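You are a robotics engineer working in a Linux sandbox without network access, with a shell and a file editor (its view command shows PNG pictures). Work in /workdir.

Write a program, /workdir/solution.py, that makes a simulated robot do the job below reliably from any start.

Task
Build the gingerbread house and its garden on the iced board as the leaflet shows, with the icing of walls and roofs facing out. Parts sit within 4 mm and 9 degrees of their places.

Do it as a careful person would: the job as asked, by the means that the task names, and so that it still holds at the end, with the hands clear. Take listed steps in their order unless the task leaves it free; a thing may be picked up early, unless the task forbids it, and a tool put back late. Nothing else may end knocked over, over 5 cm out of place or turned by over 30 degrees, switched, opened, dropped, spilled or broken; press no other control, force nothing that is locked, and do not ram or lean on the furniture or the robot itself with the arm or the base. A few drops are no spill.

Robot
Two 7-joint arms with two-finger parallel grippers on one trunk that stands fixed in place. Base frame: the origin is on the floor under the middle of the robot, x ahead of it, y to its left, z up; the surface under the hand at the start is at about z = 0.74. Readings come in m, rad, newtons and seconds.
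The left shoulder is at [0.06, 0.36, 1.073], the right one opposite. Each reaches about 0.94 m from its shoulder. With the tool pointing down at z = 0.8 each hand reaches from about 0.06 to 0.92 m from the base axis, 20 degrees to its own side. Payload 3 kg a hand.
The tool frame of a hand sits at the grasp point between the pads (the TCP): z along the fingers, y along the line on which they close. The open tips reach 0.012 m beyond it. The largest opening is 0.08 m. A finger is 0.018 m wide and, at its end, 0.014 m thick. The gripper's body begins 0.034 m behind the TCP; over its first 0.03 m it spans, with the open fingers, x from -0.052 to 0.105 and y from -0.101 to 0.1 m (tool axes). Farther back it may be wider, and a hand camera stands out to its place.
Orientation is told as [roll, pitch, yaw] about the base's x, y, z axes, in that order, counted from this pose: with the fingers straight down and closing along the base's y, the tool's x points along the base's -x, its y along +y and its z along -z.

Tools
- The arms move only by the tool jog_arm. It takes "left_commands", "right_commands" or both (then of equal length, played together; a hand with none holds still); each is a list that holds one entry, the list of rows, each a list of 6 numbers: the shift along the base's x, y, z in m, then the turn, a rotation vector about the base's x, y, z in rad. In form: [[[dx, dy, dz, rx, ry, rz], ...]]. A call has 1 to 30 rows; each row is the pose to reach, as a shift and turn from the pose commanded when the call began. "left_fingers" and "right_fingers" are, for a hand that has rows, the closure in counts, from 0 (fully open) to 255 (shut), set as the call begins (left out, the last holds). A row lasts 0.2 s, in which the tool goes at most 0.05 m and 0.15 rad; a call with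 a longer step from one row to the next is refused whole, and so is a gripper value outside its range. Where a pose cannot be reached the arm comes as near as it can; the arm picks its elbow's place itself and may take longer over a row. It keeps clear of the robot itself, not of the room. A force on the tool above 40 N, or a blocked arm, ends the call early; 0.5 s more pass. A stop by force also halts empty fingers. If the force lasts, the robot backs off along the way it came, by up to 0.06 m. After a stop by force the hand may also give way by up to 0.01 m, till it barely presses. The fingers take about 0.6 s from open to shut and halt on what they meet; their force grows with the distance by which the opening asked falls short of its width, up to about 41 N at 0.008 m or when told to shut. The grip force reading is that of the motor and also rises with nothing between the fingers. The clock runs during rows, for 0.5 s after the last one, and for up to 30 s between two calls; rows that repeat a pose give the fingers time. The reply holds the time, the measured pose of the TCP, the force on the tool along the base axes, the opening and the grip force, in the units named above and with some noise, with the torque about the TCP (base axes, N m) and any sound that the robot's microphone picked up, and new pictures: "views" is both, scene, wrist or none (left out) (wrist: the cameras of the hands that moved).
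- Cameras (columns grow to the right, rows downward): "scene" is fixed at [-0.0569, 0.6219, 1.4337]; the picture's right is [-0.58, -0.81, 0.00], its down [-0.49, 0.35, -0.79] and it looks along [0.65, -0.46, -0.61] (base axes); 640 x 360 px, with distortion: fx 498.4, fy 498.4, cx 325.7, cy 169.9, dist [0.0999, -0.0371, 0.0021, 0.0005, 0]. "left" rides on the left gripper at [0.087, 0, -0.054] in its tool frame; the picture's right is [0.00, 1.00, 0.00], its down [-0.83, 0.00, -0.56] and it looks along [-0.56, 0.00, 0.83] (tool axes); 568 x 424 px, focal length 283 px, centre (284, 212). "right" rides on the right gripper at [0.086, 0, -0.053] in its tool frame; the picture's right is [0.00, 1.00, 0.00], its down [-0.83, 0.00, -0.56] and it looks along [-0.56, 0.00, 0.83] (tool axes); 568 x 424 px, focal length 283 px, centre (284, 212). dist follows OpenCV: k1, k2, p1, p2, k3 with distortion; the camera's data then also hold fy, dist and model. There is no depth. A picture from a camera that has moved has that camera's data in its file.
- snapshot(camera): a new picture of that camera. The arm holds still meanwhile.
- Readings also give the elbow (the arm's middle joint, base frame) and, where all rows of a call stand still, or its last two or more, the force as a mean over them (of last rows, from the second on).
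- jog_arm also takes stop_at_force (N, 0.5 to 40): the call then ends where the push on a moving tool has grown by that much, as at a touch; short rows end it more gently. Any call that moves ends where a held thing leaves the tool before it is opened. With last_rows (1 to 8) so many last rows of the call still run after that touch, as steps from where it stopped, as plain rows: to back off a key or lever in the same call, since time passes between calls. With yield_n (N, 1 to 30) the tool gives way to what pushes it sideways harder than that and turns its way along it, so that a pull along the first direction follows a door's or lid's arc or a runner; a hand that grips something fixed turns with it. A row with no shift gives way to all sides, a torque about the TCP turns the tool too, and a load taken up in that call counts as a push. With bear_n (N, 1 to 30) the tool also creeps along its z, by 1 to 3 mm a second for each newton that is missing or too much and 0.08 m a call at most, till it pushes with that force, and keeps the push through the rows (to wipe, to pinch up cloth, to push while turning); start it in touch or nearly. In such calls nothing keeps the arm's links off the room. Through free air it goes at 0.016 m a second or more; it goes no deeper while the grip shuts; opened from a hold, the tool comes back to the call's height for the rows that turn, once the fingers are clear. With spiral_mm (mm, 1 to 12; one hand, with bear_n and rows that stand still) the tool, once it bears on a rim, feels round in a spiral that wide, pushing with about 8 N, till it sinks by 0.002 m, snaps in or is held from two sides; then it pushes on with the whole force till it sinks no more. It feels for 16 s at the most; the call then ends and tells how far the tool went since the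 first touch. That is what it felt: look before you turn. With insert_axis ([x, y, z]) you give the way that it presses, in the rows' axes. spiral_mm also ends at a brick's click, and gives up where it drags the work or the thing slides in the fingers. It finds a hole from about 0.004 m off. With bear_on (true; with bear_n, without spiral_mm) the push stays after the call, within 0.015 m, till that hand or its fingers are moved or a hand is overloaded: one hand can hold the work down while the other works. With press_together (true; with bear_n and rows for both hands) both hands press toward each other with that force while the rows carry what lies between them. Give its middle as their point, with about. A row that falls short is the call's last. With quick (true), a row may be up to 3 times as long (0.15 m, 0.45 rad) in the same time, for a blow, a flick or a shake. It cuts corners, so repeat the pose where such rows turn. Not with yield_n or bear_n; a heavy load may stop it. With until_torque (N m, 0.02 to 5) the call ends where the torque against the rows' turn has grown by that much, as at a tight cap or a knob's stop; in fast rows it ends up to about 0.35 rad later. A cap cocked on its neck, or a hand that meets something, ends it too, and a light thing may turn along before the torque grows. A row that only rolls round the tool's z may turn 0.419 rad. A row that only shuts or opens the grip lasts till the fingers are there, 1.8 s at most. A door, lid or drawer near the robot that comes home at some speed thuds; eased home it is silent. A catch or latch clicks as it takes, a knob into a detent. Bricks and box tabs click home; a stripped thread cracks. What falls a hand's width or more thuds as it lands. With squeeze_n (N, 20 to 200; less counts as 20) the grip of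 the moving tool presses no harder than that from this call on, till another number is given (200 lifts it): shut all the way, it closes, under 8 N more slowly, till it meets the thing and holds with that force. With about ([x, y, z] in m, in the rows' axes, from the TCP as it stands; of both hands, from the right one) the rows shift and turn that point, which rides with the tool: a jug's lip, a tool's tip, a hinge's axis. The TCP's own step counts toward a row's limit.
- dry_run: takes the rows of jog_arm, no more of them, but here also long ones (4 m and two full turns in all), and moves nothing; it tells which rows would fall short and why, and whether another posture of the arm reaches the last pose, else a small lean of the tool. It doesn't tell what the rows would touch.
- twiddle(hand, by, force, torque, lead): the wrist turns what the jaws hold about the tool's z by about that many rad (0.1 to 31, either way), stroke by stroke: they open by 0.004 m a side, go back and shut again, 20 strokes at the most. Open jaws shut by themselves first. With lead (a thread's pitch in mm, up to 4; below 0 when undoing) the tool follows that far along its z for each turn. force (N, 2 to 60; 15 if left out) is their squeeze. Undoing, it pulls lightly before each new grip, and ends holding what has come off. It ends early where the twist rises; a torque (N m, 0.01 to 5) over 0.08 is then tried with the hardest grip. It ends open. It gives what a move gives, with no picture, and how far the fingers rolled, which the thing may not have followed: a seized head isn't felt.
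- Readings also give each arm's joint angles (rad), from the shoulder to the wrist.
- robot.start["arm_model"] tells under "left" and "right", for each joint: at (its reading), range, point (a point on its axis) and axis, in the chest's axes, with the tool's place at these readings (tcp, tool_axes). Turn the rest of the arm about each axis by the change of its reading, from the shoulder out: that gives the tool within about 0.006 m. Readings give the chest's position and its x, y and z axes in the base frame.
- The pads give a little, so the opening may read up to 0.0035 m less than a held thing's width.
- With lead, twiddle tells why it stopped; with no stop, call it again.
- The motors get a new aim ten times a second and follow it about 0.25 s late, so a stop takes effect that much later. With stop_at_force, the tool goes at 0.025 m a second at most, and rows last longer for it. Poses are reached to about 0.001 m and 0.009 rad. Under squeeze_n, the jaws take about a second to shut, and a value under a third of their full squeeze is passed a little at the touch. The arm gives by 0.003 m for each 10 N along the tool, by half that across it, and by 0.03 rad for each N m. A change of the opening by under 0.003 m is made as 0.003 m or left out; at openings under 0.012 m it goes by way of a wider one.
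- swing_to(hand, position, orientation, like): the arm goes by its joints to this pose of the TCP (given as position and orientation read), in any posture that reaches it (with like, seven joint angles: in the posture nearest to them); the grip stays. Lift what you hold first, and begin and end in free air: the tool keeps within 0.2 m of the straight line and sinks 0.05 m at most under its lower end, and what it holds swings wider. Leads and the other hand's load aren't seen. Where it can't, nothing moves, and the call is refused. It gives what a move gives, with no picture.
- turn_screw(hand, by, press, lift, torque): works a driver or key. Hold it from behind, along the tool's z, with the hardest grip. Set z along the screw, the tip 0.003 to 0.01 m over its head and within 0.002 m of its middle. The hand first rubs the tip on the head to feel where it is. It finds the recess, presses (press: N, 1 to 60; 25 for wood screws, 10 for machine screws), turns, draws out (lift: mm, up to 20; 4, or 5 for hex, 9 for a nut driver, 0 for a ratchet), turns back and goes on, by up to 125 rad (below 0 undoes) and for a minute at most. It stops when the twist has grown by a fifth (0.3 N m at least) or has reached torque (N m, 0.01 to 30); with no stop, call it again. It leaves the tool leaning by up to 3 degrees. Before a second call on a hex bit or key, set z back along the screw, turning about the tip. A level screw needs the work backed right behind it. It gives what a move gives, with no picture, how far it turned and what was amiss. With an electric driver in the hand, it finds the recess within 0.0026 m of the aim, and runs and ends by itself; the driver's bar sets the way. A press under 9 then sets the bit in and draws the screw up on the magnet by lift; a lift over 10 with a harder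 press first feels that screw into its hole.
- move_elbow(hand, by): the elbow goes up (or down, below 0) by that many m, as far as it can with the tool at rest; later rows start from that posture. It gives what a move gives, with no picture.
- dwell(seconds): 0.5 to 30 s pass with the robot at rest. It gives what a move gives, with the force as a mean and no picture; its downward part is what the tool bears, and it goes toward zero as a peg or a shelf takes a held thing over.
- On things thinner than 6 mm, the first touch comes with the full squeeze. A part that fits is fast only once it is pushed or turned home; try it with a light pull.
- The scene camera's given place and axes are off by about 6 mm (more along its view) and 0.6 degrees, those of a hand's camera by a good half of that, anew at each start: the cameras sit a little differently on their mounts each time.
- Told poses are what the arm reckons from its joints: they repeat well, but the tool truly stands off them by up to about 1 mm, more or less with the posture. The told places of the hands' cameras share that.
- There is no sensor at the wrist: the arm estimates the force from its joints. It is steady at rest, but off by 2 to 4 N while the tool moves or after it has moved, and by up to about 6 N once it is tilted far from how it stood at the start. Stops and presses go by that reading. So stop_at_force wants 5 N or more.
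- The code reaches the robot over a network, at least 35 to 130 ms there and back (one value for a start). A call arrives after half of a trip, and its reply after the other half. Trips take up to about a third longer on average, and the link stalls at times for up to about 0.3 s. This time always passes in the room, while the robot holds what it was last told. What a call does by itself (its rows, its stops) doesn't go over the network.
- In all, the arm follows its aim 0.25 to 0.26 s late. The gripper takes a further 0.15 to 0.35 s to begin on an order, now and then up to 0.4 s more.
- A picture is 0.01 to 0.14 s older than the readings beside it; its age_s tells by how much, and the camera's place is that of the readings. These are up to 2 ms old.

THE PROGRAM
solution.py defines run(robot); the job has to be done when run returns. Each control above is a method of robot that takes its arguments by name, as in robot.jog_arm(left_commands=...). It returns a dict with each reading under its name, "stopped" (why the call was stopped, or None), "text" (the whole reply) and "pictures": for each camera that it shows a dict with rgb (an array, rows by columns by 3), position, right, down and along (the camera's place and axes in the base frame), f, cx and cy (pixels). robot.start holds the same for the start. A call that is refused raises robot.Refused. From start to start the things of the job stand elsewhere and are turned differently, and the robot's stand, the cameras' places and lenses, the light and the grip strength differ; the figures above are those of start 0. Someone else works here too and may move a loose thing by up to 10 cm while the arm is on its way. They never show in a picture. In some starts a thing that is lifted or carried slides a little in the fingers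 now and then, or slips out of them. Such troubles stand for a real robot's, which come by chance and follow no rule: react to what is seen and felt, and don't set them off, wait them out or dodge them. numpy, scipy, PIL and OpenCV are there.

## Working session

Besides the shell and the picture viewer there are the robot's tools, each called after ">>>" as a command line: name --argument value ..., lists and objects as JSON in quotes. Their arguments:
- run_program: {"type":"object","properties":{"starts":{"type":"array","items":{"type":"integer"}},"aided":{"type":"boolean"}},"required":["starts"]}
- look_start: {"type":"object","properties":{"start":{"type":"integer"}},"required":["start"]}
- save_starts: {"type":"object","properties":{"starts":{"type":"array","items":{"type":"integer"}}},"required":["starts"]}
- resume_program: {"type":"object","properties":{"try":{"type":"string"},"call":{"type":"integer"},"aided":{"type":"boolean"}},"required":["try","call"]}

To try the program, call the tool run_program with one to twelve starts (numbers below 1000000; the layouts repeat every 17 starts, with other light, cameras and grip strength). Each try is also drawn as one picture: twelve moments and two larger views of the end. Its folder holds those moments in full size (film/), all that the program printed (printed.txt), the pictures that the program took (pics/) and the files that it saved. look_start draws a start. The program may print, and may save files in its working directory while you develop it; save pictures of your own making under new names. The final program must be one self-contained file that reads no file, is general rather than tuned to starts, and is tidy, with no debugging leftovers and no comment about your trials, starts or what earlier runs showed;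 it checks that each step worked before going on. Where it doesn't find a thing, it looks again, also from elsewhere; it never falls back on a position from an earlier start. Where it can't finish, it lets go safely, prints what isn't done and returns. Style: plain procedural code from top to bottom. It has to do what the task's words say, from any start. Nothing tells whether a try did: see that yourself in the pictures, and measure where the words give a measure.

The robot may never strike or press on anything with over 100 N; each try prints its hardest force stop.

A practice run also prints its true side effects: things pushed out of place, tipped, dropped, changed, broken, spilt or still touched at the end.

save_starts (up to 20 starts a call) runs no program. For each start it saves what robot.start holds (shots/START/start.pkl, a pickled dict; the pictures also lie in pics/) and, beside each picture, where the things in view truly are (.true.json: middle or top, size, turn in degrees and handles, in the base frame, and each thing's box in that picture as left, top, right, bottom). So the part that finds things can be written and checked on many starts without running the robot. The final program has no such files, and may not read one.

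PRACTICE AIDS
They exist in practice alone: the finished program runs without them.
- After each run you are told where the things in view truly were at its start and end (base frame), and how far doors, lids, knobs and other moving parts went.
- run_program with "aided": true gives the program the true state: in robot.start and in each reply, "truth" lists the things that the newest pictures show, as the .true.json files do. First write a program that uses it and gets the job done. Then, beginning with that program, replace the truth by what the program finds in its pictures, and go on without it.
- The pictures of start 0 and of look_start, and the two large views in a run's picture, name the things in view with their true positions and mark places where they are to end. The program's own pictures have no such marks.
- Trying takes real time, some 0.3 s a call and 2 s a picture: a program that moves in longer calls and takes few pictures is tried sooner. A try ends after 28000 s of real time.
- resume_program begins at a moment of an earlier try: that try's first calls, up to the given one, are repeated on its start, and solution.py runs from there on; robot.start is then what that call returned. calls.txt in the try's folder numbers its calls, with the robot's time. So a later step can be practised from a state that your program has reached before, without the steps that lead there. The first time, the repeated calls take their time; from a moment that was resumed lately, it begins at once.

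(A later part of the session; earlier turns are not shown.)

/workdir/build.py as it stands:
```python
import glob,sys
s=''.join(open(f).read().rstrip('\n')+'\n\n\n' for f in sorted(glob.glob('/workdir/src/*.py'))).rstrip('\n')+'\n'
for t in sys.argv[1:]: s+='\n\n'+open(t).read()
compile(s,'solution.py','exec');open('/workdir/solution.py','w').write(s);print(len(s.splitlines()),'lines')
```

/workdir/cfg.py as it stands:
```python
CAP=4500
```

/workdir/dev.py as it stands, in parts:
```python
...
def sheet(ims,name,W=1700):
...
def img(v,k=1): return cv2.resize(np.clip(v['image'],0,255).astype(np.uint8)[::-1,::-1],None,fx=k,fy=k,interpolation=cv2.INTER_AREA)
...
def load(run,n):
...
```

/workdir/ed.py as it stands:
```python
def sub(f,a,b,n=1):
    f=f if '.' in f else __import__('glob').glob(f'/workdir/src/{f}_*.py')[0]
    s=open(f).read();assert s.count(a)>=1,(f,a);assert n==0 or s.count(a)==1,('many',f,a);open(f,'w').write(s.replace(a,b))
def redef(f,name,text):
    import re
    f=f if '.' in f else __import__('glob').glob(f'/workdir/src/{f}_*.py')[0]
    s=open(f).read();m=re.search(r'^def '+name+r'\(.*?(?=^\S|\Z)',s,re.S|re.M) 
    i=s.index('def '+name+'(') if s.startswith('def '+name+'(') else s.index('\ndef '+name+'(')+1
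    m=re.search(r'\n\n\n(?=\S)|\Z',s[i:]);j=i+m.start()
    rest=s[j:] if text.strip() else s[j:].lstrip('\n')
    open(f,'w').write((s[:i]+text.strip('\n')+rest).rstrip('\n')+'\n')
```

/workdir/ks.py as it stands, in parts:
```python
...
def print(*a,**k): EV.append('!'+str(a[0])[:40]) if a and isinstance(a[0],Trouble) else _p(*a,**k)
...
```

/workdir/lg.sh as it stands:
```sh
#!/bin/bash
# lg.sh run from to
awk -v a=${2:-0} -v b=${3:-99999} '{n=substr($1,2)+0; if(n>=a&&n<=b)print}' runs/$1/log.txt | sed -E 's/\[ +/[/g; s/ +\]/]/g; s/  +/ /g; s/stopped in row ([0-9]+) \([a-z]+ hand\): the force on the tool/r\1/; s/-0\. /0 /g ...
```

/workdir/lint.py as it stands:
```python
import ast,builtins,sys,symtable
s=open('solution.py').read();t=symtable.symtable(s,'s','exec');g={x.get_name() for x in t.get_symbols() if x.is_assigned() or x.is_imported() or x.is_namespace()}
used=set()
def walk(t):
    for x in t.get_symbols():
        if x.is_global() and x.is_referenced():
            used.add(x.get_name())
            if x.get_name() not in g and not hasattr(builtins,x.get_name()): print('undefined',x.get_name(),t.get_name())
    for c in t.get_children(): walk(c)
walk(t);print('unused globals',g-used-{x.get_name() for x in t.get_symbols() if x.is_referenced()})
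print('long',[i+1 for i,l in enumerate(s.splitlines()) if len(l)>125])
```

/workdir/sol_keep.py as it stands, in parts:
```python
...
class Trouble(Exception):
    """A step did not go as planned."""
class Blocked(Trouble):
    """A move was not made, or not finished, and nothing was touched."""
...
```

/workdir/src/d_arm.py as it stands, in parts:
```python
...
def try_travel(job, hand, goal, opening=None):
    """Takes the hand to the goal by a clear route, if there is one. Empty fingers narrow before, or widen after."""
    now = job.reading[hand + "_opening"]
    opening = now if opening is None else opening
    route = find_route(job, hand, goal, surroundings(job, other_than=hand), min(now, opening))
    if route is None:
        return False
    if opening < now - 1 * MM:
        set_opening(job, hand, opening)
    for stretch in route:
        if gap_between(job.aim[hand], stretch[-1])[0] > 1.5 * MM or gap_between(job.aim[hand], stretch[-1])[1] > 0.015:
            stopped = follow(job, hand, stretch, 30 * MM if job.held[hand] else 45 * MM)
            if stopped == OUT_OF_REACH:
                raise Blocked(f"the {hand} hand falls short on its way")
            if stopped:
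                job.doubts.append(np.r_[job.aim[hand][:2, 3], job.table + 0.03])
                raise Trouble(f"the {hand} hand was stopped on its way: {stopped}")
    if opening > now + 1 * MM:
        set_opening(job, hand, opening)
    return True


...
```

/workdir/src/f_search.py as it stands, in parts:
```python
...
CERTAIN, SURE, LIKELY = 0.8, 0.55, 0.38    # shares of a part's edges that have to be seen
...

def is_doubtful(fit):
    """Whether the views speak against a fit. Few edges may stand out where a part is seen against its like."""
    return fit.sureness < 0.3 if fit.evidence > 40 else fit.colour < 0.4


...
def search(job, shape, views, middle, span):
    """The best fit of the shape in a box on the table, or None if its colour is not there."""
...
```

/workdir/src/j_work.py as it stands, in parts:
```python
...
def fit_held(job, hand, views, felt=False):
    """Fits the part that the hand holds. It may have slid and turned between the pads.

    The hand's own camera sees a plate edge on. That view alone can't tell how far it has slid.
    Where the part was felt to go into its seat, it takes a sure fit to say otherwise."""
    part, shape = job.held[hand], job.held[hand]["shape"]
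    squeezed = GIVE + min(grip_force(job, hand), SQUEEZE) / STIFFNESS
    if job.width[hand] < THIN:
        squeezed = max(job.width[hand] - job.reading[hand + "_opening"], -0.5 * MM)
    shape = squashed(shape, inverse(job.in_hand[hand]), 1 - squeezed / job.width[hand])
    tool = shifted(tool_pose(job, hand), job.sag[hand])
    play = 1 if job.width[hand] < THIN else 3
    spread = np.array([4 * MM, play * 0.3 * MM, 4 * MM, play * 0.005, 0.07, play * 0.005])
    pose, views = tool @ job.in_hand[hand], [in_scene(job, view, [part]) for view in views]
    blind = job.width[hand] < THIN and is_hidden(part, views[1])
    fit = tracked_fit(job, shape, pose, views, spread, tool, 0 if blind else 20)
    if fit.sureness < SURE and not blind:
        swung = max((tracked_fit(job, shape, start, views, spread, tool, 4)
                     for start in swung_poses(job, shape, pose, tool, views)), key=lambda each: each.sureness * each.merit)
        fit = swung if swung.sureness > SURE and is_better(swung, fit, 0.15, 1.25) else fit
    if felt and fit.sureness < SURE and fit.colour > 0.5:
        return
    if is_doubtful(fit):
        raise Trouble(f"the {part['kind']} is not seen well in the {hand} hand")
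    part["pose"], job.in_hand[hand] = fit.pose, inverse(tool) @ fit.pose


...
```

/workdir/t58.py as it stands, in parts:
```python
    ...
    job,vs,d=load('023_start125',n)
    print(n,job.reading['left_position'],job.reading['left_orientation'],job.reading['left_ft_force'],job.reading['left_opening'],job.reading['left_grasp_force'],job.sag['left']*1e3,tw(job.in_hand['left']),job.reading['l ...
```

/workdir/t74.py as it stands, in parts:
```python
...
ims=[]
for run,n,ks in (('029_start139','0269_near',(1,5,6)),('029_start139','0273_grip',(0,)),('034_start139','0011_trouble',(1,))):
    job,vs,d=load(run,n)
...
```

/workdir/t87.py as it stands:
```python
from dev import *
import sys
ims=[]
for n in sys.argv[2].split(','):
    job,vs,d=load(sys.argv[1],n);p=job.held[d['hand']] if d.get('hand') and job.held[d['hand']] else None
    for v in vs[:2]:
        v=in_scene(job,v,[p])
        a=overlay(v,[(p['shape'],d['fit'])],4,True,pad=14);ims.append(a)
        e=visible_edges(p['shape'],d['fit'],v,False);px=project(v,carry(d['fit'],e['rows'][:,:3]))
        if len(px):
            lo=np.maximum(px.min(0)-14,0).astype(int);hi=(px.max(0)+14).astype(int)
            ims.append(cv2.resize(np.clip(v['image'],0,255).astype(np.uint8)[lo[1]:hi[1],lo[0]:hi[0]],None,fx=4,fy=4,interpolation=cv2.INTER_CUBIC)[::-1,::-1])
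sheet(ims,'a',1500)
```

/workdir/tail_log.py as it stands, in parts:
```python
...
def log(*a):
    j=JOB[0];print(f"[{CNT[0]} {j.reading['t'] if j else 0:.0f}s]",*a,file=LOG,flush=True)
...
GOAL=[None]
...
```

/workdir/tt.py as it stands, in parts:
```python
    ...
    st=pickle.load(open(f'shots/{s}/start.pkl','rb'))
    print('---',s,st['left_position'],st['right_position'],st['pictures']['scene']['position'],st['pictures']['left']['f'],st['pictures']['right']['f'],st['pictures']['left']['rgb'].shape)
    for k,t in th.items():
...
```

```bash
cd /workdir; export OMP_NUM_THREADS=1 OPENBLAS_NUM_THREADS=1; cat > t96.py <<'E'
from dev import *
for n in('0532','0538','0543'):
    job,vs,d=load('044_start180',n+'_trouble');r=job.reading
    print(r['text'][:420].replace('\n',' | '));print(r['right_joint angles'],r['right_position'],r['left_position'],job.aim['right'][:3,3],job.aim['right'][:3,2])
print(job.arms['right']['ranges'].T)
E
python t96.py; sed -n '/^def jog/,/^def try_travel/p' src/d_arm.py; sed -n '/^def aim_camera/,/^def spot_board/p' src/e_board.py
cat > t97.py <<'E'
import glob,re,collections
C=collections.Counter()
for f in sorted(glob.glob('runs/02[3-9]_*/log.txt')+glob.glob('runs/0[34]*/log.txt')):
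    cur=None
    for l in open(f):
        if ' PLAN ' in l: cur=l if 'gumdrop' in l and 'GOAL' in l else None
        elif cur and ('PLACED' in l or 'TROUBLE' in l):
            s=re.findall(r' s(\d\.\d) GOAL',cur)[0]
            if 'PLACED' in l:
                p=[float(x) for x in re.search(r'PLACED \w+ gumdrop s\S+ n\d+ .*? \[(.*?)\]',l)[1].split()];o='ok' if abs(p[0])+abs(p[1])<2.5 else 'off'
            else: o=re.sub(r'.*TROUBLE the (\w+ )?\w+ ','',l)[:14]
            C[s,o]+=1;cur=None
for k in sorted(C): print(k,C[k])
E
python t97.py
```

```text
t: 1039.3 | left_position: [0.6084, 0.5607, 1.0403] | left_orientation: [0.002, 0.0, 0.0] | left_ft_force: [0.3, 0.0, -0.9] | left_moment: [-0.25, 0.06, -0.08] | left_opening: 0.0799 | left_grasp_force: 0.0 | left_joint angles: [0.333, 0.178, -0.716, 1.977, 0.133, 1.033, -0.443] | left_elbow: [0.188, 0.3731, 1.3729] | right_position: [0.6165, 0.0762, 0.9407] | right_orientation: [0.066, 0.529, -0.669] | right_ft_force: [1.1, -1.1, 0.1] | ri
[2.857, -1.463, -1.611, 1.356, -0.942, 1.408, 1.709] [0.6165, 0.0762, 0.9407] [0.6084, 0.5607, 1.0403] [0.617 0.077 0.94 ] [-0.36   0.362 -0.86 ]
t: 1060.2 | left_position: [0.6088, 0.5607, 1.0402] | left_orientation: [0.002, 0.0, 0.0] | left_ft_force: [1.7, -1.0, -2.6] | left_moment: [0.11, 0.0, 0.1] | left_opening: 0.0799 | left_grasp_force: 0.0 | left_joint angles: [0.333, 0.178, -0.714, 1.976, 0.133, 1.033, -0.442] | left_elbow: [0.188, 0.3731, 1.3729] | right_position: [0.5698, 0.0138, 0.9336] | right_orientation: [-0.437, 0.323, 1.333] | right_ft_force: [-1.0, 0.1, -1.1] | righ
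[2.855, -1.333, -1.58, 1.801, -1.737, 1.876, 0.051] [0.5698, 0.0138, 0.9336] [0.6088, 0.5607, 1.0402] [0.571 0.015 0.933] [ 0.341 -0.372 -0.863]
t: 1078.3 | left_position: [0.6085, 0.5609, 1.0403] | left_orientation: [0.002, 0.0, 0.0] | left_ft_force: [0.3, -0.6, -1.6] | left_moment: [-0.02, -0.01, 0.01] | left_opening: 0.0799 | left_grasp_force: 0.0 | left_joint angles: [0.332, 0.176, -0.714, 1.977, 0.133, 1.033, -0.443] | left_elbow: [0.188, 0.3731, 1.3729] | right_position: [0.5695, 0.0132, 0.9457] | right_orientation: [-0.447, 0.326, 1.326] | right_ft_force: [0.1, 1.7, -2.4] | r
[2.857, -1.328, -1.56, 1.798, -1.737, 1.901, 0.049] [0.5695, 0.0132, 0.9457] [0.6085, 0.5609, 1.0403] [0.57  0.014 0.945] [ 0.347 -0.378 -0.859]
[[-2.862 -1.728 -2.862  0.105 -2.862 -0.576 -3.648]
 [ 2.862  1.728  2.862  3.037  2.862  3.124  2.077]]
def jog(job, hand, poses, **options):
    """One call of jog_arm. Keeps track of where the hand was sent, and of what it holds."""
    options[hand + "_commands"] = [rows_to(job, hand, poses).tolist()]
    try:
        job.reading = job.robot.jog_arm(squeeze_n=SQUEEZE, **options)
    except job.robot.Refused as refusal:
        raise Blocked(f"a move of the {hand} hand was refused: {refusal}") from None
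    now, stopped = tool_pose(job, hand), job.reading["stopped"]
    lag = np.r_[poses[-1][:3, 3] - now[:3, 3], rotation_vector(poses[-1] @ inverse(now))]
    bounds = np.repeat([0.6 * MM, 0.006], 3)
    lag = np.zeros(6) if stopped else np.clip(lag, -bounds, bounds)
    job.aim[hand] = frame((turn(*lag[3:]) @ now)[:3, :3], now[:3, 3] + lag[:3])
    part = job.held[hand]
    if part:
        part["pose"] = shifted(now @ job.in_hand[hand], job.sag[hand])
        if job.reading[hand + "_opening"] < 2 * MM or grip_force(job, hand) < 0.7:
            job.held[hand] = None
            raise Dropped(f"the {part['kind']} slipped out of the {hand} hand")
        if "left the tool" in str(stopped):
            raise Trouble(f"the {part['kind']} has swung in the {hand} hand")
    return stopped


def follow(job, hand, poses, step, **options):
    """Moves the hand through the poses. Gives why it was stopped, if it was."""
    path = subdivide(job.aim[hand], poses, step, 0.11)
    while len(path):
        turned = np.linalg.norm(rows_to(job, hand, path[:30])[:, 3:], axis=1)
        count = np.argmax(turned > 2.2) if turned.max() > 2.2 else 30
        stopped = jog(job, hand, path[:count], **options)
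        if stopped:
            return stopped
        if (np.array(gap_between(job.aim[hand], path[:count][-1])) > (4 * MM, 0.03)).any():
            return OUT_OF_REACH
        path = path[count:]
    return None


def set_opening(job, hand, opening):
    """Opens the fingers that far, or shuts them on what lies between them, and waits till they are there."""
    counts = int(round(255 * (1 - np.clip(opening / FULL_OPENING, 0, 1))))
    jog(job, hand, job.aim[hand][None], **{hand + "_fingers": counts})
    for _ in range(4):
        before = job.reading[hand + "_opening"]
        if opening and abs(before - opening) < 1.5 * MM:
            break
        jog(job, hand, job.aim[hand][None])
        if abs(job.reading[hand + "_opening"] - before) < 0.4 * MM:
            break
    return job.reading[hand + "_opening"]


def robot_agrees(job, hand, path):
    """Asks the robot whether it can take the hand along the path."""
    picks = np.unique(np.linspace(len(path) - 1, 0, 30).round().astype(int))
    try:
        reply = job.robot.dry_run(**{hand + "_commands": [rows_to(job, hand, path)[picks].tolist()]})
    except job.robot.Refused:
        return False
    return "fall short" not in reply["text"]


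def path_is_clear(job, hand, path, seeds, around, opening, room):
    """Whether the hand, its arm and its load keep that much room along the path. They may have less at its ends."""
    joints, cost = solve_joints(job.arms[hand], path, seeds, "ranges")
    if not np.isfinite(cost[2:]).all():
        return False
    balls, boxes, part = link_balls(job.arms[hand], joints), hand_boxes(opening), job.held[hand]
    tests = [lambda k: boxes_clearance(around, path[k], boxes), lambda k: links_clearance(around, balls[k])]
    if part:
        tests.append(lambda k: boxes_clearance(around, path[k] @ job.in_hand[hand], part["shape"]["box"][None]))
    along = np.r_[0, np.cumsum(np.linalg.norm(np.diff(path[:, :3, 3], axis=0), axis=1))]
    growth = 300 * room ** 2
    for test in tests:
        needed = np.minimum(test(0) + growth * along, test(-1) + growth * (along[-1] - along))
        needed = np.minimum(needed - 1 * MM, room)
        if test(-1) < -1 * MM or any(test(k) < needed[k] for k in np.argsort(np.abs(along - along[-1] / 2))):
            return False
    return True


def find_route(job, hand, goal, around, opening):
    """Stretches that take the hand to the goal: straight if that is free, else back, up, across and down."""
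    arm, start = job.arms[hand], job.aim[hand]
    target, cost = solve_joints(arm, goal[None])
    if not np.isfinite(cost[0]):
        return None
    now = plain_posture(joint_angles(job, hand))
    count = int(max(np.abs(target - now).max() / 0.1, gap_between(start, goal)[0] / 0.02)) + 2
    shares = np.linspace(0, 1, count + 1)[1:]
    joints = now + (target - now) * shares[:, None]
    across = forward(arm, joints)[0]
    across[-1] = goal
    lowest, asked = min(start[2, 3], goal[2, 3]), 0
    for room, back, rise, draw in ROUTES:
        backs = [pose @ shift(z=-back) for pose in (start, goal)]
        ends = [shifted(pose, max(lowest + rise - pose[2, 3], 0) * (UP + draw * unit(arm["points"][0] - pose[:3, 3])))
                for pose in backs]
        across[:, :3, 3] = ends[0][:3, 3] + (ends[1][:3, 3] - ends[0][:3, 3]) * shares[:, None]
        across[:, :3, 3] += np.outer(np.sin(np.pi * shares), unit(arm["points"][0] - across[count // 2, :3, 3])) * draw / 5
        stretches = [subdivide(start, [backs[0], ends[0]], 15 * MM, 1), across,
                     subdivide(ends[1], [backs[1], goal], 15 * MM, 1)]
        path = np.concatenate([start[None], *stretches])
        seeds = np.concatenate([np.tile(now, (len(stretches[0]) + 1, 1)), joints, np.tile(target, (len(stretches[2]), 1))])
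        if asked < 8 and path_is_clear(job, hand, path, seeds, around, opening, room):
            asked += 1
            if robot_agrees(job, hand, path):
                thinned = across[np.unique(np.linspace(count - 1, 0, max(count // 2, 1)).round().astype(int))]
                return [backs[:1], ends[:1], list(thinned), backs[1:], [goal]]
    return None


def try_travel(job, hand, goal, opening=None):
def aim_camera(job, hand, choices):
    return any(try_travel(job, hand, choice.tool, FULL_OPENING) for choice in choices)


def look_at(job, hand, target, heading, dip, distance):
    """A view of the target from about that direction and distance, or None if the hand can get nowhere near."""
    cameras = cameras_around(target, distance * np.array([0.85, 1, 1.2, 1.45]))
    along = np.array([np.cos(heading) * np.cos(dip), np.sin(heading) * np.cos(dip), -np.sin(dip)])
    cost = 3 * np.linalg.norm(cameras.along - along, axis=1) + 2 * np.abs(np.log(cameras.distance / distance))
    return take_view(job, hand) if aim_camera(job, hand, viewpoints(job, hand, cameras, cost)) else None


def spot_board(views, height):
('0.0', 'did not get ho') 1
('0.0', 'does not go in') 1
('0.0', 'finds no way s') 1
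('0.0', 'has slid too f') 6
('0.0', 'is not seen wh') 1
('0.0', 'off') 2
('0.0', 'ok') 55
('0.0', 'slipped out of') 2
('0.2', 'did not get ho') 1
('0.2', 'finds no way s') 2
('0.2', 'has slid too f') 1
('0.2', 'is not seen wh') 2
('0.2', 'ok') 66
('0.5', 'has not stayed') 1
('0.5', 'has slid too f') 4
('0.5', 'is not seen wh') 1
('0.5', 'may have tippe') 1
('0.5', 'off') 1
('0.5', 'ok') 69
('1.5', 'off') 1
```

```bash
cd /workdir; export OMP_NUM_THREADS=1 OPENBLAS_NUM_THREADS=1; grep -H "PLACED" runs/02[7-9]_*/log.txt runs/0[34]*/log.txt | grep -E " s0\.([0-4][0-9]|5[0-4]) " | sed -E 's/runs.//; s/.log.txt//; s/\[ +/[/g; s/ +\]/]/g; s/  +/ /g' | cut -c1-175 | tail -40; cat > t98.py <<'E'
from dev import *
job,vs,d=load('044_start180','1162_held');ims=[img(v,1.3) for v in vs]
import glob
f=sorted(glob.glob('runs/044_start180/d*_placed.pkl'))[-1];job,vs,d=load('044_start180',f.split('/d')[1][:-4]);ims+=[img(v,1.3) for v in vs]
sheet(ims,'a',1500)
E
python t98.py
```

```text
027_start139:[682 1116s] PLACED chimney s0.48 n171 stay/9 [-0.2 -0.3 0.6][-0. -0. -0.1] TRUE[-0.6 0. 0.4] yaw90.0 tilt0
027_start145:[400 748s] PLACED chimney s0.39 n130 MOVED from 0.10/9 [-0.8 -1.1 -1.2][0.1 0.3 -1.4] TRUE[0.6 1.3 1.4] yaw-89.0 tilt0
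041_start163:[520 1011s] PLACED tall fir foot s0.38 n430 stay/9 [-0.4 -0.2 0.1][0. -0.1 0.1] TRUE[16.2 -0.1 -2.4] yaw-90.0 tilt24
041_start163:[671 1316s] PLACED short fir tip s0.48 n272 stay/9 [0.2 -0.7 0.][0. -0.1 0.1] TRUE[-0.2 0.1 0.1] yaw180.0 tilt0
044_start180:[492 951s] PLACED tall fir foot s0.36 n488 MOVED from 0.20/9 [-7.3 0.5 0.1][0.1 -0. -0.1] TRUE[-6.2 0.4 -1.6] yaw-90.0 tilt20
```

View /workdir/pics/a.png

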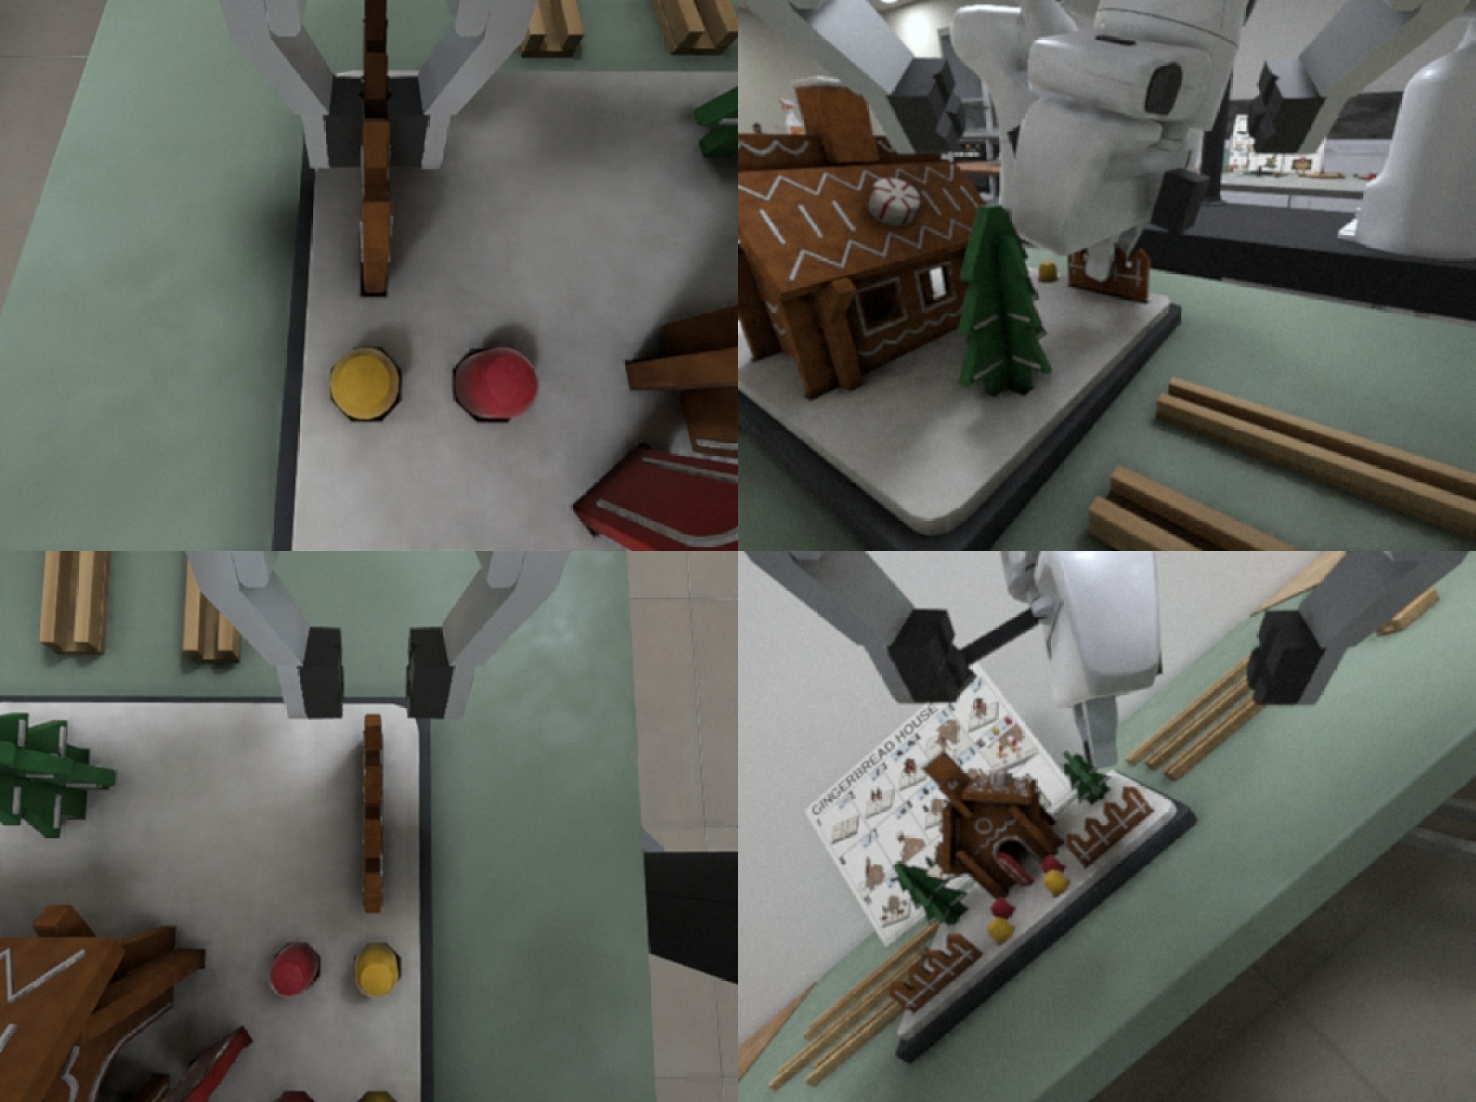

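```bash
cd /workdir; cat > e35.py <<'E'
from ed import *
sub('d','''                raise Blocked(f"the {hand} hand falls short on its way")
''','''                return False
''')
sub('d','''"""Takes the hand to the goal by a clear route, if there is one. Empty fingers narrow before, or widen after."""''','''"""Takes the hand to the goal by a clear route, and gives whether it got there.

    Empty fingers narrow before, or widen after."""''')
sub('j','''    if is_doubtful(fit):
        raise Trouble(f"the {part['kind']} has not stayed where it was let go")''','''    if is_doubtful(fit, SURE):
        raise Trouble(f"the {part['kind']} is not seen well where it was let go")''')
sub('f','def is_doubtful(fit):','def is_doubtful(fit, needed=0.3):')
sub('f','return fit.sureness < 0.3 if','return fit.sureness < needed if')
E
python e35.py; python build.py; python lint.py; grep -n "try_travel" src/*.py; grep -h "falls short" runs/0[34]*/log.txt | wc -l; ./lg.sh 044_start181 0 9999 170 | grep -B3 -A4 "TROUBLE" | cut -c1-170;  ./lg.sh 044_start183 0 9999 170 | grep -B5 -A8 "TROUBLE the red" | cut -c1-170; python build.py cfg.py tail_log.py
```

```text
2909 lines
unused globals {'run'}
long []
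src/d_arm.py:332:def try_travel(job, hand, goal, opening=None):
src/d_arm.py:365:        if any(gap_between(job.aim[hand], goal)[0] < 5 * MM or try_travel(job, hand, goal) for goal in goals):
src/d_arm.py:402:    if try_travel(job, hand, goal, opening):
src/d_arm.py:404:    if not job.held[OTHER[hand]] and park(job, OTHER[hand]) and try_travel(job, hand, goal, opening):
src/d_arm.py:406:    if not (park(job, hand) and try_travel(job, hand, goal, opening)):
src/e_board.py:77:    return any(try_travel(job, hand, choice.tool, FULL_OPENING) for choice in choices)
src/j_work.py:126:    if shown is not None and try_travel(job, hand, shown @ inverse(job.in_hand[hand])):
src/j_work.py:248:    any(try_travel(job, hand, shifted(tool, HOVER * UP)) for tool in laying_poses(job, hand))
3
[553 1065s] PLACED short fir tip s0.68 n287 MOVED from 0.58/5 [0.3 0.3 -0.2][0.1 0.1 -0.5] TRUE[0 0.3 -0.8] y0 tilt0
[553 1065s] STEP left red gumdrop
[553 1065s] PLAN red gumdrop 11s r w17 p[0 -2 25] z[0.47 -0.17 -0.87] c2.2 g4.1 s0.0 > r w17 p[0 -2 25] z[0.48 -0.16 -0.87] c2.6 g5.7 s0.2 GOAL
[557 1087s] TROUBLE the right hand finds no way s0.50 n7
[557 1087s] STEP left red gumdrop
[557 1087s] PLAN red gumdrop 9s l w17 p[0 3 21] z[0.59 0.39 -0.71] c1.3 g6.9 s0.0 > l w17 p[0 3 21] z[0.67 0.22 -0.71] c2.8 g4.4 s0.5 GOAL
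[561 1105s] watch 3s False
[562 1110s] grip s0.88 c1.0 n103 MOVED from 0.31/2 [-1.6 0.4 0.1][-0.2 -0.4 0.1] TRUE[161.8 374.7 -1.] y145 tilt0
[643 1105s] PLAN red gumdrop 5s l w17 p[0 -3 21] z[-0.71 -0.04 -0.71] c1.1 g7.4 s0.0 > l w17 p[0 -3 21] z[0.57 0.41 -0.71] c2.1 g4.4 s0.5 GOAL
[651 1135s] watch 3s ('[849. -68.1 871.2][106.4 -89.3 -95.1]', False)
[652 1136s] grip s0.84 c1.0 n101 stay/2 [0.2 -0.1 -0.1][0. 0. 0.] TRUE[-1.1 0.7 -0.] y-98 tilt0
[656 1143s] opening 0.0156 w17.2 11.9 F [-1.5, 0.8, 0.7]
[664 1157s] held s0.35 n83 MOVED from 0.17/5 ch [8.3 4.9 -0.9][17.5 -24.3 -0.2] goal [8.9 5.8 23.3][17.4 -24.5 0.] TRUE[-4.3 -1.7 0.] y115 tilt0
[664 1157s] TROUBLE the red gumdrop has slid too far in the left hand s0.35 n83
[666 1163s] watch 3s ('[767.8 -82.9 987.2][109.8 -119.9 -71.8]', False)
[668 1165s] held s0.68 n109 MOVED from 0.49/5 ch [-4.1 -2.5 -7.3][-6.5 8.9 -0.] goal [-0.3 0.2 15.][-2.7 3.2 -0.] TRUE[-0.2 0.8 6.1] y115 tilt0
[668 1165s] STEP right red gumdrop
[668 1165s] PLAN red gumdrop 0s l w17 p[0 -3 30] z[0 0.76 -0.65] c0.0 > l w17 p[0 -3 30] z[0.76 0. -0.65] c1.3 g8.0 s0.0 GOAL
[672 1170s] watch 2s ('[753.5 -73. 884.8][103.8 -113.4 -88.1]', False)
[674 1173s] held s0.66 n156 stay/5 ch [-0.5 -0.1 -0.][0 0.1 -0.] goal [-0.4 0.3 29.3][-0.1 0.4 -0.] TRUE[0.3 0.1 6.6] y79 tilt4
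[677 1176s] held s0.66 n151 stay/5 ch [0.6 0 -0.][0 -0.1 -0.] goal [0.1 -1.2 11.1][-0.1 0.3 -0.] TRUE[-0.1 0.6 6.8] y79 tilt4
[680 1180s] held s0.78 n124 stay/2 ch [-0.1 0. -0.][0. 0. 0.] goal [0.4 0 0.4][-0.1 0.4 -0.] TRUE[-0.5 0.5 6.5] y79 tilt4
3016 lines
```

```bash
cd /workdir; export OMP_NUM_THREADS=1 OPENBLAS_NUM_THREADS=1; python t87.py 044_start183 0668_held,0677_held,0680_held; ./lg.sh 044_start183 680 690 170
```

```text
[680 1180s] held s0.78 n124 stay/2 ch [-0.1 0. -0.][0. 0. 0.] goal [0.4 0 0.4][-0.1 0.4 -0.] TRUE[-0.5 0.5 6.5] y79 tilt4
[684 1185s] PLACED red gumdrop s0.86 n138 stay/2 [0.2 0 -0.][0. 0. -0.] TRUE[0.8 0.5 -0.1] y81 tilt0
[684 1185s] STEP left yellow gumdrop
[684 1185s] PLAN yellow gumdrop 7s r w17 p[0 0 23] z[0 0 -1.] c1.0 g8.0 s0.0 > r w17 p[0 0 23] z[0. 0 -1.] c1.2 g6.5 s0.2 GOAL
```

View /workdir/pics/a.png

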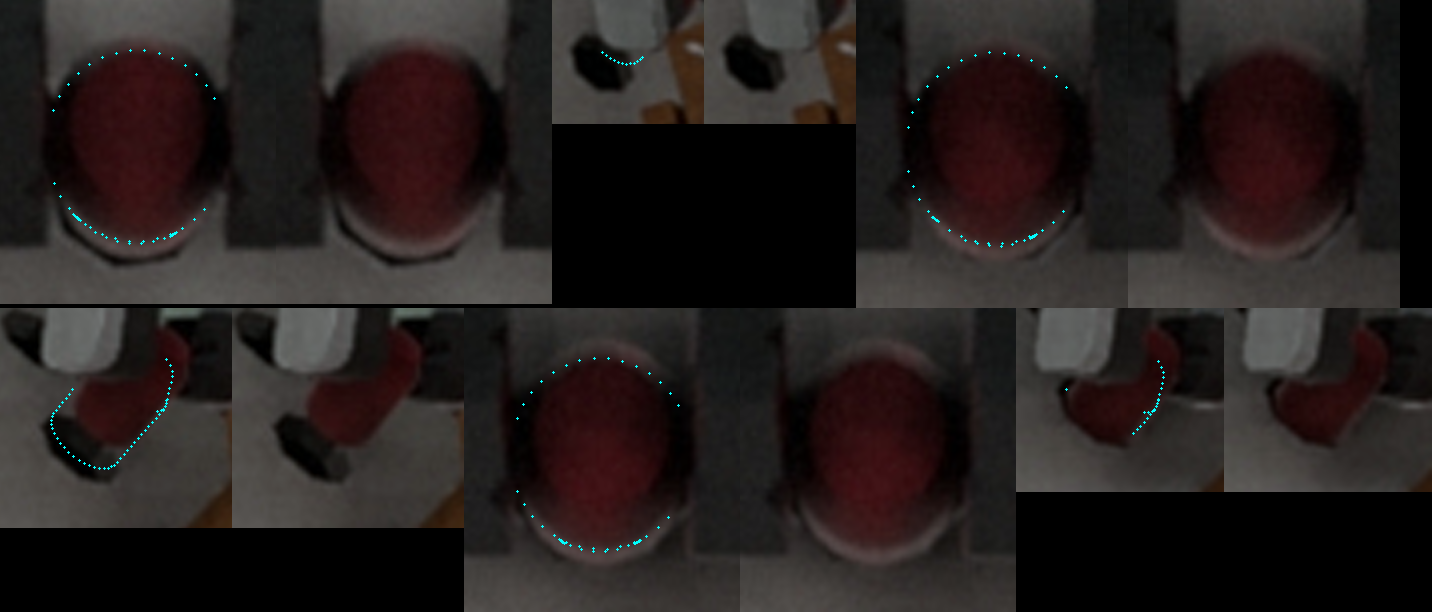

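>>> run_program --starts '[184,185,186,187,188,189]' --aided true

```text
start 184: the program ran to its end; ended at 1412 s after 792 calls; force stops 0; side effects: none; picture: runs/045_start184/film.png
truly, at the start (base frame, m): gingerbread side wall middle [0.63, 0.395, 0.781], turned -90.0 degrees; gingerbread side wall middle [0.63, -0.095, 0.781], turned -90.0 degrees; gingerbread door gable middle [0.705, 0.395, 0.796], turned -90.0 degrees; gingerbread window gable middle [0.705, -0.095, 0.796], turned -90.0 degrees; gingerbread roof middle [0.507, 0.59, 0.75], turned -40.0 degrees; gingerbread roof middle [0.484, -0.091, 0.75], turned 14.0 degrees; gingerbread ridge middle [0.56, 0.395, 0.763], turned -90.0 degrees; gingerbread chimney middle [0.781, 0.375, 0.76], turned -131.0 degrees; gingerbread door middle [0.49, -0.26, 0.769], turned -90.0 degrees; tall fir foot middle [0.63, 0.535, 0.788], turned -90.0 degrees; tall fir tip middle [0.705, 0.535, 0.79], turned -90.0 degrees; short fir foot middle [0.63, -0.235, 0.776], turned -90.0 degrees; short fir tip middle [0.705, -0.235, 0.777], turned -90.0 degrees; gingerbread fence middle [0.56, -0.07, 0.764], turned -90.0 degrees; gingerbread fence middle [0.56, -0.18, 0.764], turned -90.0 degrees; gumdrop middle [0.459, 0.478, 0.752], turned 9.0 degrees
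truly, at the end (base frame, m): gingerbread side wall middle [0.61, 0.182, 0.791], turned 180.0 degrees; gingerbread side wall middle [0.61, 0.117, 0.791], turned 0.0 degrees; gingerbread door gable middle [0.567, 0.15, 0.814], turned -90.0 degrees; gingerbread window gable middle [0.653, 0.15, 0.814], turned 90.0 degrees; gingerbread roof middle [0.61, 0.114, 0.848], turned -90.0 degrees; gingerbread roof middle [0.611, 0.186, 0.848], turned -90.0 degrees; gingerbread ridge middle [0.61, 0.15, 0.865], turned 0.0 degrees; gingerbread chimney middle [0.611, 0.149, 0.89], turned -90.0 degrees; gingerbread door middle [0.542, 0.155, 0.779], turned 35.0 degrees; tall fir foot middle [0.611, 0.258, 0.798], turned -90.0 degrees; tall fir tip middle [0.61, 0.259, 0.808], turned 0.0 degrees; short fir foot middle [0.61, 0.042, 0.786], turned -90.0 degrees; short fir tip middle [0.61, 0.042, 0.795], turned 0.0 degrees; gingerbread fence middle [0.48, 0.243, 0.774], turned -90.0 degrees; gingerbread fence middle [0.48, 0.057, 0.774], turned -90.0 degrees; gumdrop middle [0.512, 0.18, 0.766], turned -173.0 degrees
The house and its garden are built.
792 calls 1663s real 244s cpu 435MB

start 185: the program ran to its end; ended at 1340 s after 771 calls; force stops 0; side effects: none; picture: runs/045_start185/film.png
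truly, at the start (base frame, m): gingerbread side wall middle [0.78, 0.345, 0.781], turned -90.0 degrees; gingerbread side wall middle [0.78, -0.145, 0.781], turned -90.0 degrees; gingerbread door gable middle [0.855, 0.345, 0.796], turned -90.0 degrees; gingerbread window gable middle [0.855, -0.145, 0.796], turned -90.0 degrees; gingerbread roof middle [0.607, 0.377, 0.75], turned -121.0 degrees; gingerbread roof middle [0.609, -0.163, 0.75], turned 16.0 degrees; gingerbread ridge middle [0.71, 0.345, 0.763], turned -90.0 degrees; gingerbread chimney middle [0.885, 0.222, 0.76], turned 87.0 degrees; gingerbread door middle [0.64, -0.31, 0.769], turned -90.0 degrees; tall fir foot middle [0.78, 0.485, 0.788], turned -90.0 degrees; tall fir tip middle [0.855, 0.485, 0.79], turned -90.0 degrees; short fir foot middle [0.78, -0.285, 0.776], turned -90.0 degrees; short fir tip middle [0.855, -0.285, 0.777], turned -90.0 degrees; gingerbread fence middle [0.71, -0.12, 0.764], turned -90.0 degrees; gingerbread fence middle [0.71, -0.23, 0.764], turned -90.0 degrees; gumdrop middle [0.74, 0.402, 0.752], turned -60.0 degrees
truly, at the end (base frame, m): gingerbread side wall middle [0.76, 0.132, 0.791], turned 180.0 degrees; gingerbread side wall middle [0.761, 0.066, 0.791], turned 0.0 degrees; gingerbread door gable middle [0.717, 0.099, 0.814], turned -90.0 degrees; gingerbread window gable middle [0.804, 0.099, 0.814], turned 91.0 degrees; gingerbread roof middle [0.761, 0.135, 0.848], turned 90.0 degrees; gingerbread roof middle [0.761, 0.063, 0.848], turned -90.0 degrees; gingerbread ridge middle [0.76, 0.099, 0.865], turned 0.0 degrees; gingerbread chimney middle [0.76, 0.099, 0.89], turned 91.0 degrees; gingerbread door middle [0.693, 0.105, 0.779], turned 35.0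 degrees; tall fir foot middle [0.76, 0.208, 0.798], turned -90.0 degrees; tall fir tip middle [0.759, 0.208, 0.808], turned 0.0 degrees; short fir foot middle [0.76, -0.009, 0.786], turned -90.0 degrees; short fir tip middle [0.76, -0.009, 0.795], turned 0.0 degrees; gingerbread fence middle [0.631, 0.193, 0.774], turned -89.0 degrees; gingerbread fence middle [0.63, 0.007, 0.774], turned -90.0 degrees; gumdrop middle [0.663, 0.13, 0.766], turned -92.0 degrees
The house and its garden are built.
771 calls 1649s real 219s cpu 405MB

start 186: the program ran to its end; ended at 1662 s after 960 calls; force stops 0; side effects: none; picture: runs/045_start186/film.png
truly, at the start (base frame, m): gingerbread side wall middle [0.68, 0.345, 0.781], turned -90.0 degrees; gingerbread side wall middle [0.68, -0.145, 0.781], turned -90.0 degrees; gingerbread door gable middle [0.755, 0.345, 0.796], turned -90.0 degrees; gingerbread window gable middle [0.755, -0.145, 0.796], turned -90.0 degrees; gingerbread roof middle [0.508, 0.464, 0.75], turned 158.0 degrees; gingerbread roof middle [0.488, -0.137, 0.75], turned 101.0 degrees; gingerbread ridge middle [0.61, 0.345, 0.763], turned -90.0 degrees; gingerbread chimney middle [0.83, 0.33, 0.76], turned -74.0 degrees; gingerbread door middle [0.54, -0.31, 0.769], turned -90.0 degrees; tall fir foot middle [0.68, 0.485, 0.788], turned -90.0 degrees; tall fir tip middle [0.755, 0.485, 0.79], turned -90.0 degrees; short fir foot middle [0.68, -0.285, 0.776], turned -90.0 degrees; short fir tip middle [0.755, -0.285, 0.777], turned -90.0 degrees; gingerbread fence middle [0.61, -0.12, 0.764], turned -90.0 degrees; gingerbread fence middle [0.61, -0.23, 0.764], turned -90.0 degrees; gumdrop middle [0.434, 0.256, 0.752],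 turned 23.0 degrees
truly, at the end (base frame, m): gingerbread side wall middle [0.659, 0.133, 0.791], turned -180.0 degrees; gingerbread side wall middle [0.66, 0.067, 0.791], turned 0.0 degrees; gingerbread door gable middle [0.617, 0.1, 0.814], turned -90.0 degrees; gingerbread window gable middle [0.703, 0.101, 0.814], turned 90.0 degrees; gingerbread roof middle [0.658, 0.137, 0.848], turned 90.0 degrees; gingerbread roof middle [0.66, 0.064, 0.848], turned 90.0 degrees; gingerbread ridge middle [0.66, 0.1, 0.865], turned 0.0 degrees; gingerbread chimney middle [0.66, 0.1, 0.89], turned -90.0 degrees; gingerbread door middle [0.593, 0.104, 0.779], turned 35.0 degrees; tall fir foot middle [0.661, 0.208, 0.798], turned -90.0 degrees; tall fir tip middle [0.661, 0.208, 0.808], turned 0.0 degrees; short fir foot middle [0.659, -0.008, 0.786], turned -90.0 degrees; short fir tip middle [0.659, -0.008, 0.795], turned -1.0 degrees; gingerbread fence middle [0.53, 0.193, 0.774], turned -90.0 degrees; gingerbread fence middle [0.53, 0.007, 0.774], turned -90.0 degrees; gumdrop middle [0.562, 0.13, 0.766], turned 5.0 degrees
the roof is not seen where it was
the tall fir foot is not seen well where it was let go
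The house and its garden are built.
960 calls 1841s real 273s cpu 465MB

start 187: the program ran to its end; ended at 1473 s after 785 calls; force stops 0; side effects: none; picture: runs/045_start187/film.png
truly, at the start (base frame, m): gingerbread side wall middle [0.68, 0.295, 0.781], turned -90.0 degrees; gingerbread side wall middle [0.68, -0.195, 0.781], turned -90.0 degrees; gingerbread door gable middle [0.755, 0.295, 0.796], turned -90.0 degrees; gingerbread window gable middle [0.755, -0.195, 0.796], turned -90.0 degrees; gingerbread roof middle [0.545, 0.358, 0.75], turned -3.0 degrees; gingerbread roof middle [0.493, -0.23, 0.75], turned -70.0 degrees; gingerbread ridge middle [0.61, 0.295, 0.763], turned -90.0 degrees; gingerbread chimney middle [0.848, 0.258, 0.76], turned -26.0 degrees; gingerbread door middle [0.54, -0.36, 0.769], turned -90.0 degrees; tall fir foot middle [0.68, 0.435, 0.788], turned -90.0 degrees; tall fir tip middle [0.755, 0.435, 0.79], turned -90.0 degrees; short fir foot middle [0.68, -0.335, 0.776], turned -90.0 degrees; short fir tip middle [0.755, -0.335, 0.777], turned -90.0 degrees; gingerbread fence middle [0.61, -0.17, 0.764], turned -90.0 degrees; gingerbread fence middle [0.61, -0.28, 0.764], turned -90.0 degrees; gumdrop middle [0.731, 0.493, 0.752], turned 5.0 degrees
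truly, at the end (base frame, m): gingerbread side wall middle [0.659, 0.083, 0.791], turned -180.0 degrees; gingerbread side wall middle [0.66, 0.017, 0.791], turned 0.0 degrees; gingerbread door gable middle [0.617, 0.051, 0.814], turned -90.0 degrees; gingerbread window gable middle [0.703, 0.05, 0.814], turned 90.0 degrees; gingerbread roof middle [0.66, 0.087, 0.848], turned -90.0 degrees; gingerbread roof middle [0.66, 0.014, 0.848], turned -90.0 degrees; gingerbread ridge middle [0.66, 0.05, 0.865], turned 0.0 degrees; gingerbread chimney middle [0.66, 0.05, 0.89], turned 90.0 degrees; gingerbread door middle [0.593, 0.055, 0.779], turned 35.0 degrees; tall fir foot middle [0.66, 0.158, 0.798], turned -90.0 degrees; tall fir tip middle [0.66, 0.157, 0.808], turned 0.0 degrees; short fir foot middle [0.659, -0.058, 0.786], turned -90.0 degrees; short fir tip middle [0.659, -0.058, 0.795], turned 0.0 degrees; gingerbread fence middle [0.53, 0.143, 0.774], turned -90.0 degrees; gingerbread fence middle [0.53, -0.043, 0.774], turned -90.0 degrees; gumdrop middle [0.563, 0.08, 0.766], turned 110.0 degrees
the roof is not seen where it was
The house and its garden are built.
785 calls 1661s real 240s cpu 429MB

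start 188: the program ran to its end; ended at 1533 s after 836 calls; force stops 0; side effects: none; picture: runs/045_start188/film.png
truly, at the start (base frame, m): gingerbread side wall middle [0.78, 0.245, 0.781], turned -90.0 degrees; gingerbread side wall middle [0.78, -0.245, 0.781], turned -90.0 degrees; gingerbread door gable middle [0.855, 0.245, 0.796], turned -90.0 degrees; gingerbread window gable middle [0.855, -0.245, 0.796], turned -90.0 degrees; gingerbread roof middle [0.606, 0.279, 0.75], turned 33.0 degrees; gingerbread roof middle [0.531, -0.151, 0.75], turned 1.0 degrees; gingerbread ridge middle [0.71, 0.245, 0.763], turned -90.0 degrees; gingerbread chimney middle [0.649, 0.402, 0.76], turned -22.0 degrees; gingerbread door middle [0.64, -0.41, 0.769], turned -90.0 degrees; tall fir foot middle [0.78, 0.385, 0.788], turned -90.0 degrees; tall fir tip middle [0.855, 0.385, 0.79], turned -90.0 degrees; short fir foot middle [0.78, -0.385, 0.776], turned -90.0 degrees; short fir tip middle [0.855, -0.385, 0.777], turned -90.0 degrees; gingerbread fence middle [0.71, -0.22, 0.764], turned -90.0 degrees; gingerbread fence middle [0.71, -0.33, 0.764], turned -90.0 degrees; gumdrop middle [0.667, 0.182, 0.752], turned 169.0 degrees
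truly, at the end (base frame, m): gingerbread side wall middle [0.76, 0.033, 0.791], turned -180.0 degrees; gingerbread side wall middle [0.76, -0.033, 0.791], turned 0.0 degrees; gingerbread door gable middle [0.717, 0.001, 0.814], turned -90.0 degrees; gingerbread window gable middle [0.803, 0.001, 0.814], turned 90.0 degrees; gingerbread roof middle [0.76, 0.037, 0.848], turned -90.0 degrees; gingerbread roof middle [0.76, -0.035, 0.848], turned 90.0 degrees; gingerbread ridge middle [0.76, 0.001, 0.865], turned 0.0 degrees; gingerbread chimney middle [0.76, 0.001, 0.89], turned 90.0 degrees; gingerbread door middle [0.693, 0.004, 0.779], turned 35.0 degrees; tall fir foot middle [0.759, 0.108, 0.798], turned -90.0 degrees; tall fir tip middle [0.759, 0.108, 0.808], turned 0.0 degrees; short fir foot middle [0.76, -0.108, 0.786], turned -90.0 degrees; short fir tip middle [0.76, -0.107, 0.795], turned 0.0 degrees; gingerbread fence middle [0.63, 0.093, 0.774], turned -90.0 degrees; gingerbread fence middle [0.63, -0.093, 0.774], turned -90.0 degrees; gumdrop middle [0.663, 0.03, 0.766], turned -85.0 degrees
the tall fir foot does not go in
The house and its garden are built.
836 calls 1871s real 252s cpu 430MB

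start 189: the program ran to its end; ended at 1804 s after 828 calls; force stops 0; side effects: none; picture: runs/045_start189/film.png
truly, at the start (base frame, m): gingerbread side wall middle [0.68, 0.345, 0.781], turned -90.0 degrees; gingerbread side wall middle [0.68, -0.145, 0.781], turned -90.0 degrees; gingerbread door gable middle [0.755, 0.345, 0.796], turned -90.0 degrees; gingerbread window gable middle [0.755, -0.145, 0.796], turned -90.0 degrees; gingerbread roof middle [0.514, 0.424, 0.75], turned -45.0 degrees; gingerbread roof middle [0.49, -0.202, 0.75], turned -125.0 degrees; gingerbread ridge middle [0.61, 0.345, 0.763], turned -90.0 degrees; gingerbread chimney middle [0.901, 0.401, 0.76], turned -15.0 degrees; gingerbread door middle [0.54, -0.31, 0.769], turned -90.0 degrees; tall fir foot middle [0.68, 0.485, 0.788], turned -90.0 degrees; tall fir tip middle [0.755, 0.485, 0.79], turned -90.0 degrees; short fir foot middle [0.68, -0.285, 0.776], turned -90.0 degrees; short fir tip middle [0.755, -0.285, 0.777], turned -90.0 degrees; gingerbread fence middle [0.61, -0.12, 0.764], turned -90.0 degrees; gingerbread fence middle [0.61, -0.23, 0.764], turned -90.0 degrees; gumdrop middle [0.532, 0.554, 0.752], turned -95.0 degrees
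truly, at the end (base frame, m): gingerbread side wall middle [0.66, 0.133, 0.791], turned 180.0 degrees; gingerbread side wall middle [0.66, 0.067, 0.791], turned 0.0 degrees; gingerbread door gable middle [0.617, 0.101, 0.814], turned -90.0 degrees; gingerbread window gable middle [0.703, 0.1, 0.814], turned 90.0 degrees; gingerbread roof middle [0.66, 0.137, 0.848], turned -90.0 degrees; gingerbread roof middle [0.66, 0.065, 0.848], turned 90.0 degrees; gingerbread ridge middle [0.661, 0.1, 0.865], turned 0.0 degrees; gingerbread chimney middle [0.955, 0.356, 0.76], turned -14.0 degrees; gingerbread door middle [0.593, 0.106, 0.779], turned 35.0 degrees; tall fir foot middle [0.66, 0.208, 0.798], turned -90.0 degrees; tall fir tip middle [0.659, 0.208, 0.808], turned 0.0 degrees; short fir foot middle [0.66, -0.009, 0.786], turned -90.0 degrees; short fir tip middle [0.659, -0.009, 0.795], turned 0.0 degrees; gingerbread fence middle [0.53, 0.193, 0.774], turned -90.0 degrees; gingerbread fence middle [0.53, 0.007, 0.774], turned -90.0 degrees; gumdrop middle [0.562, 0.13, 0.766], turned 77.0 degrees
the chimney is not seen where it was
no way was found to move the chimney
no way was found to move the chimney
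no way was found to move the chimney
the yellow gumdrop slipped out of the right hand
no way was found to move the chimney
no way was found to move the chimney
no way was found to move the chimney
Not done: chimney
828 calls 2269s real 727s cpu 399MB
```

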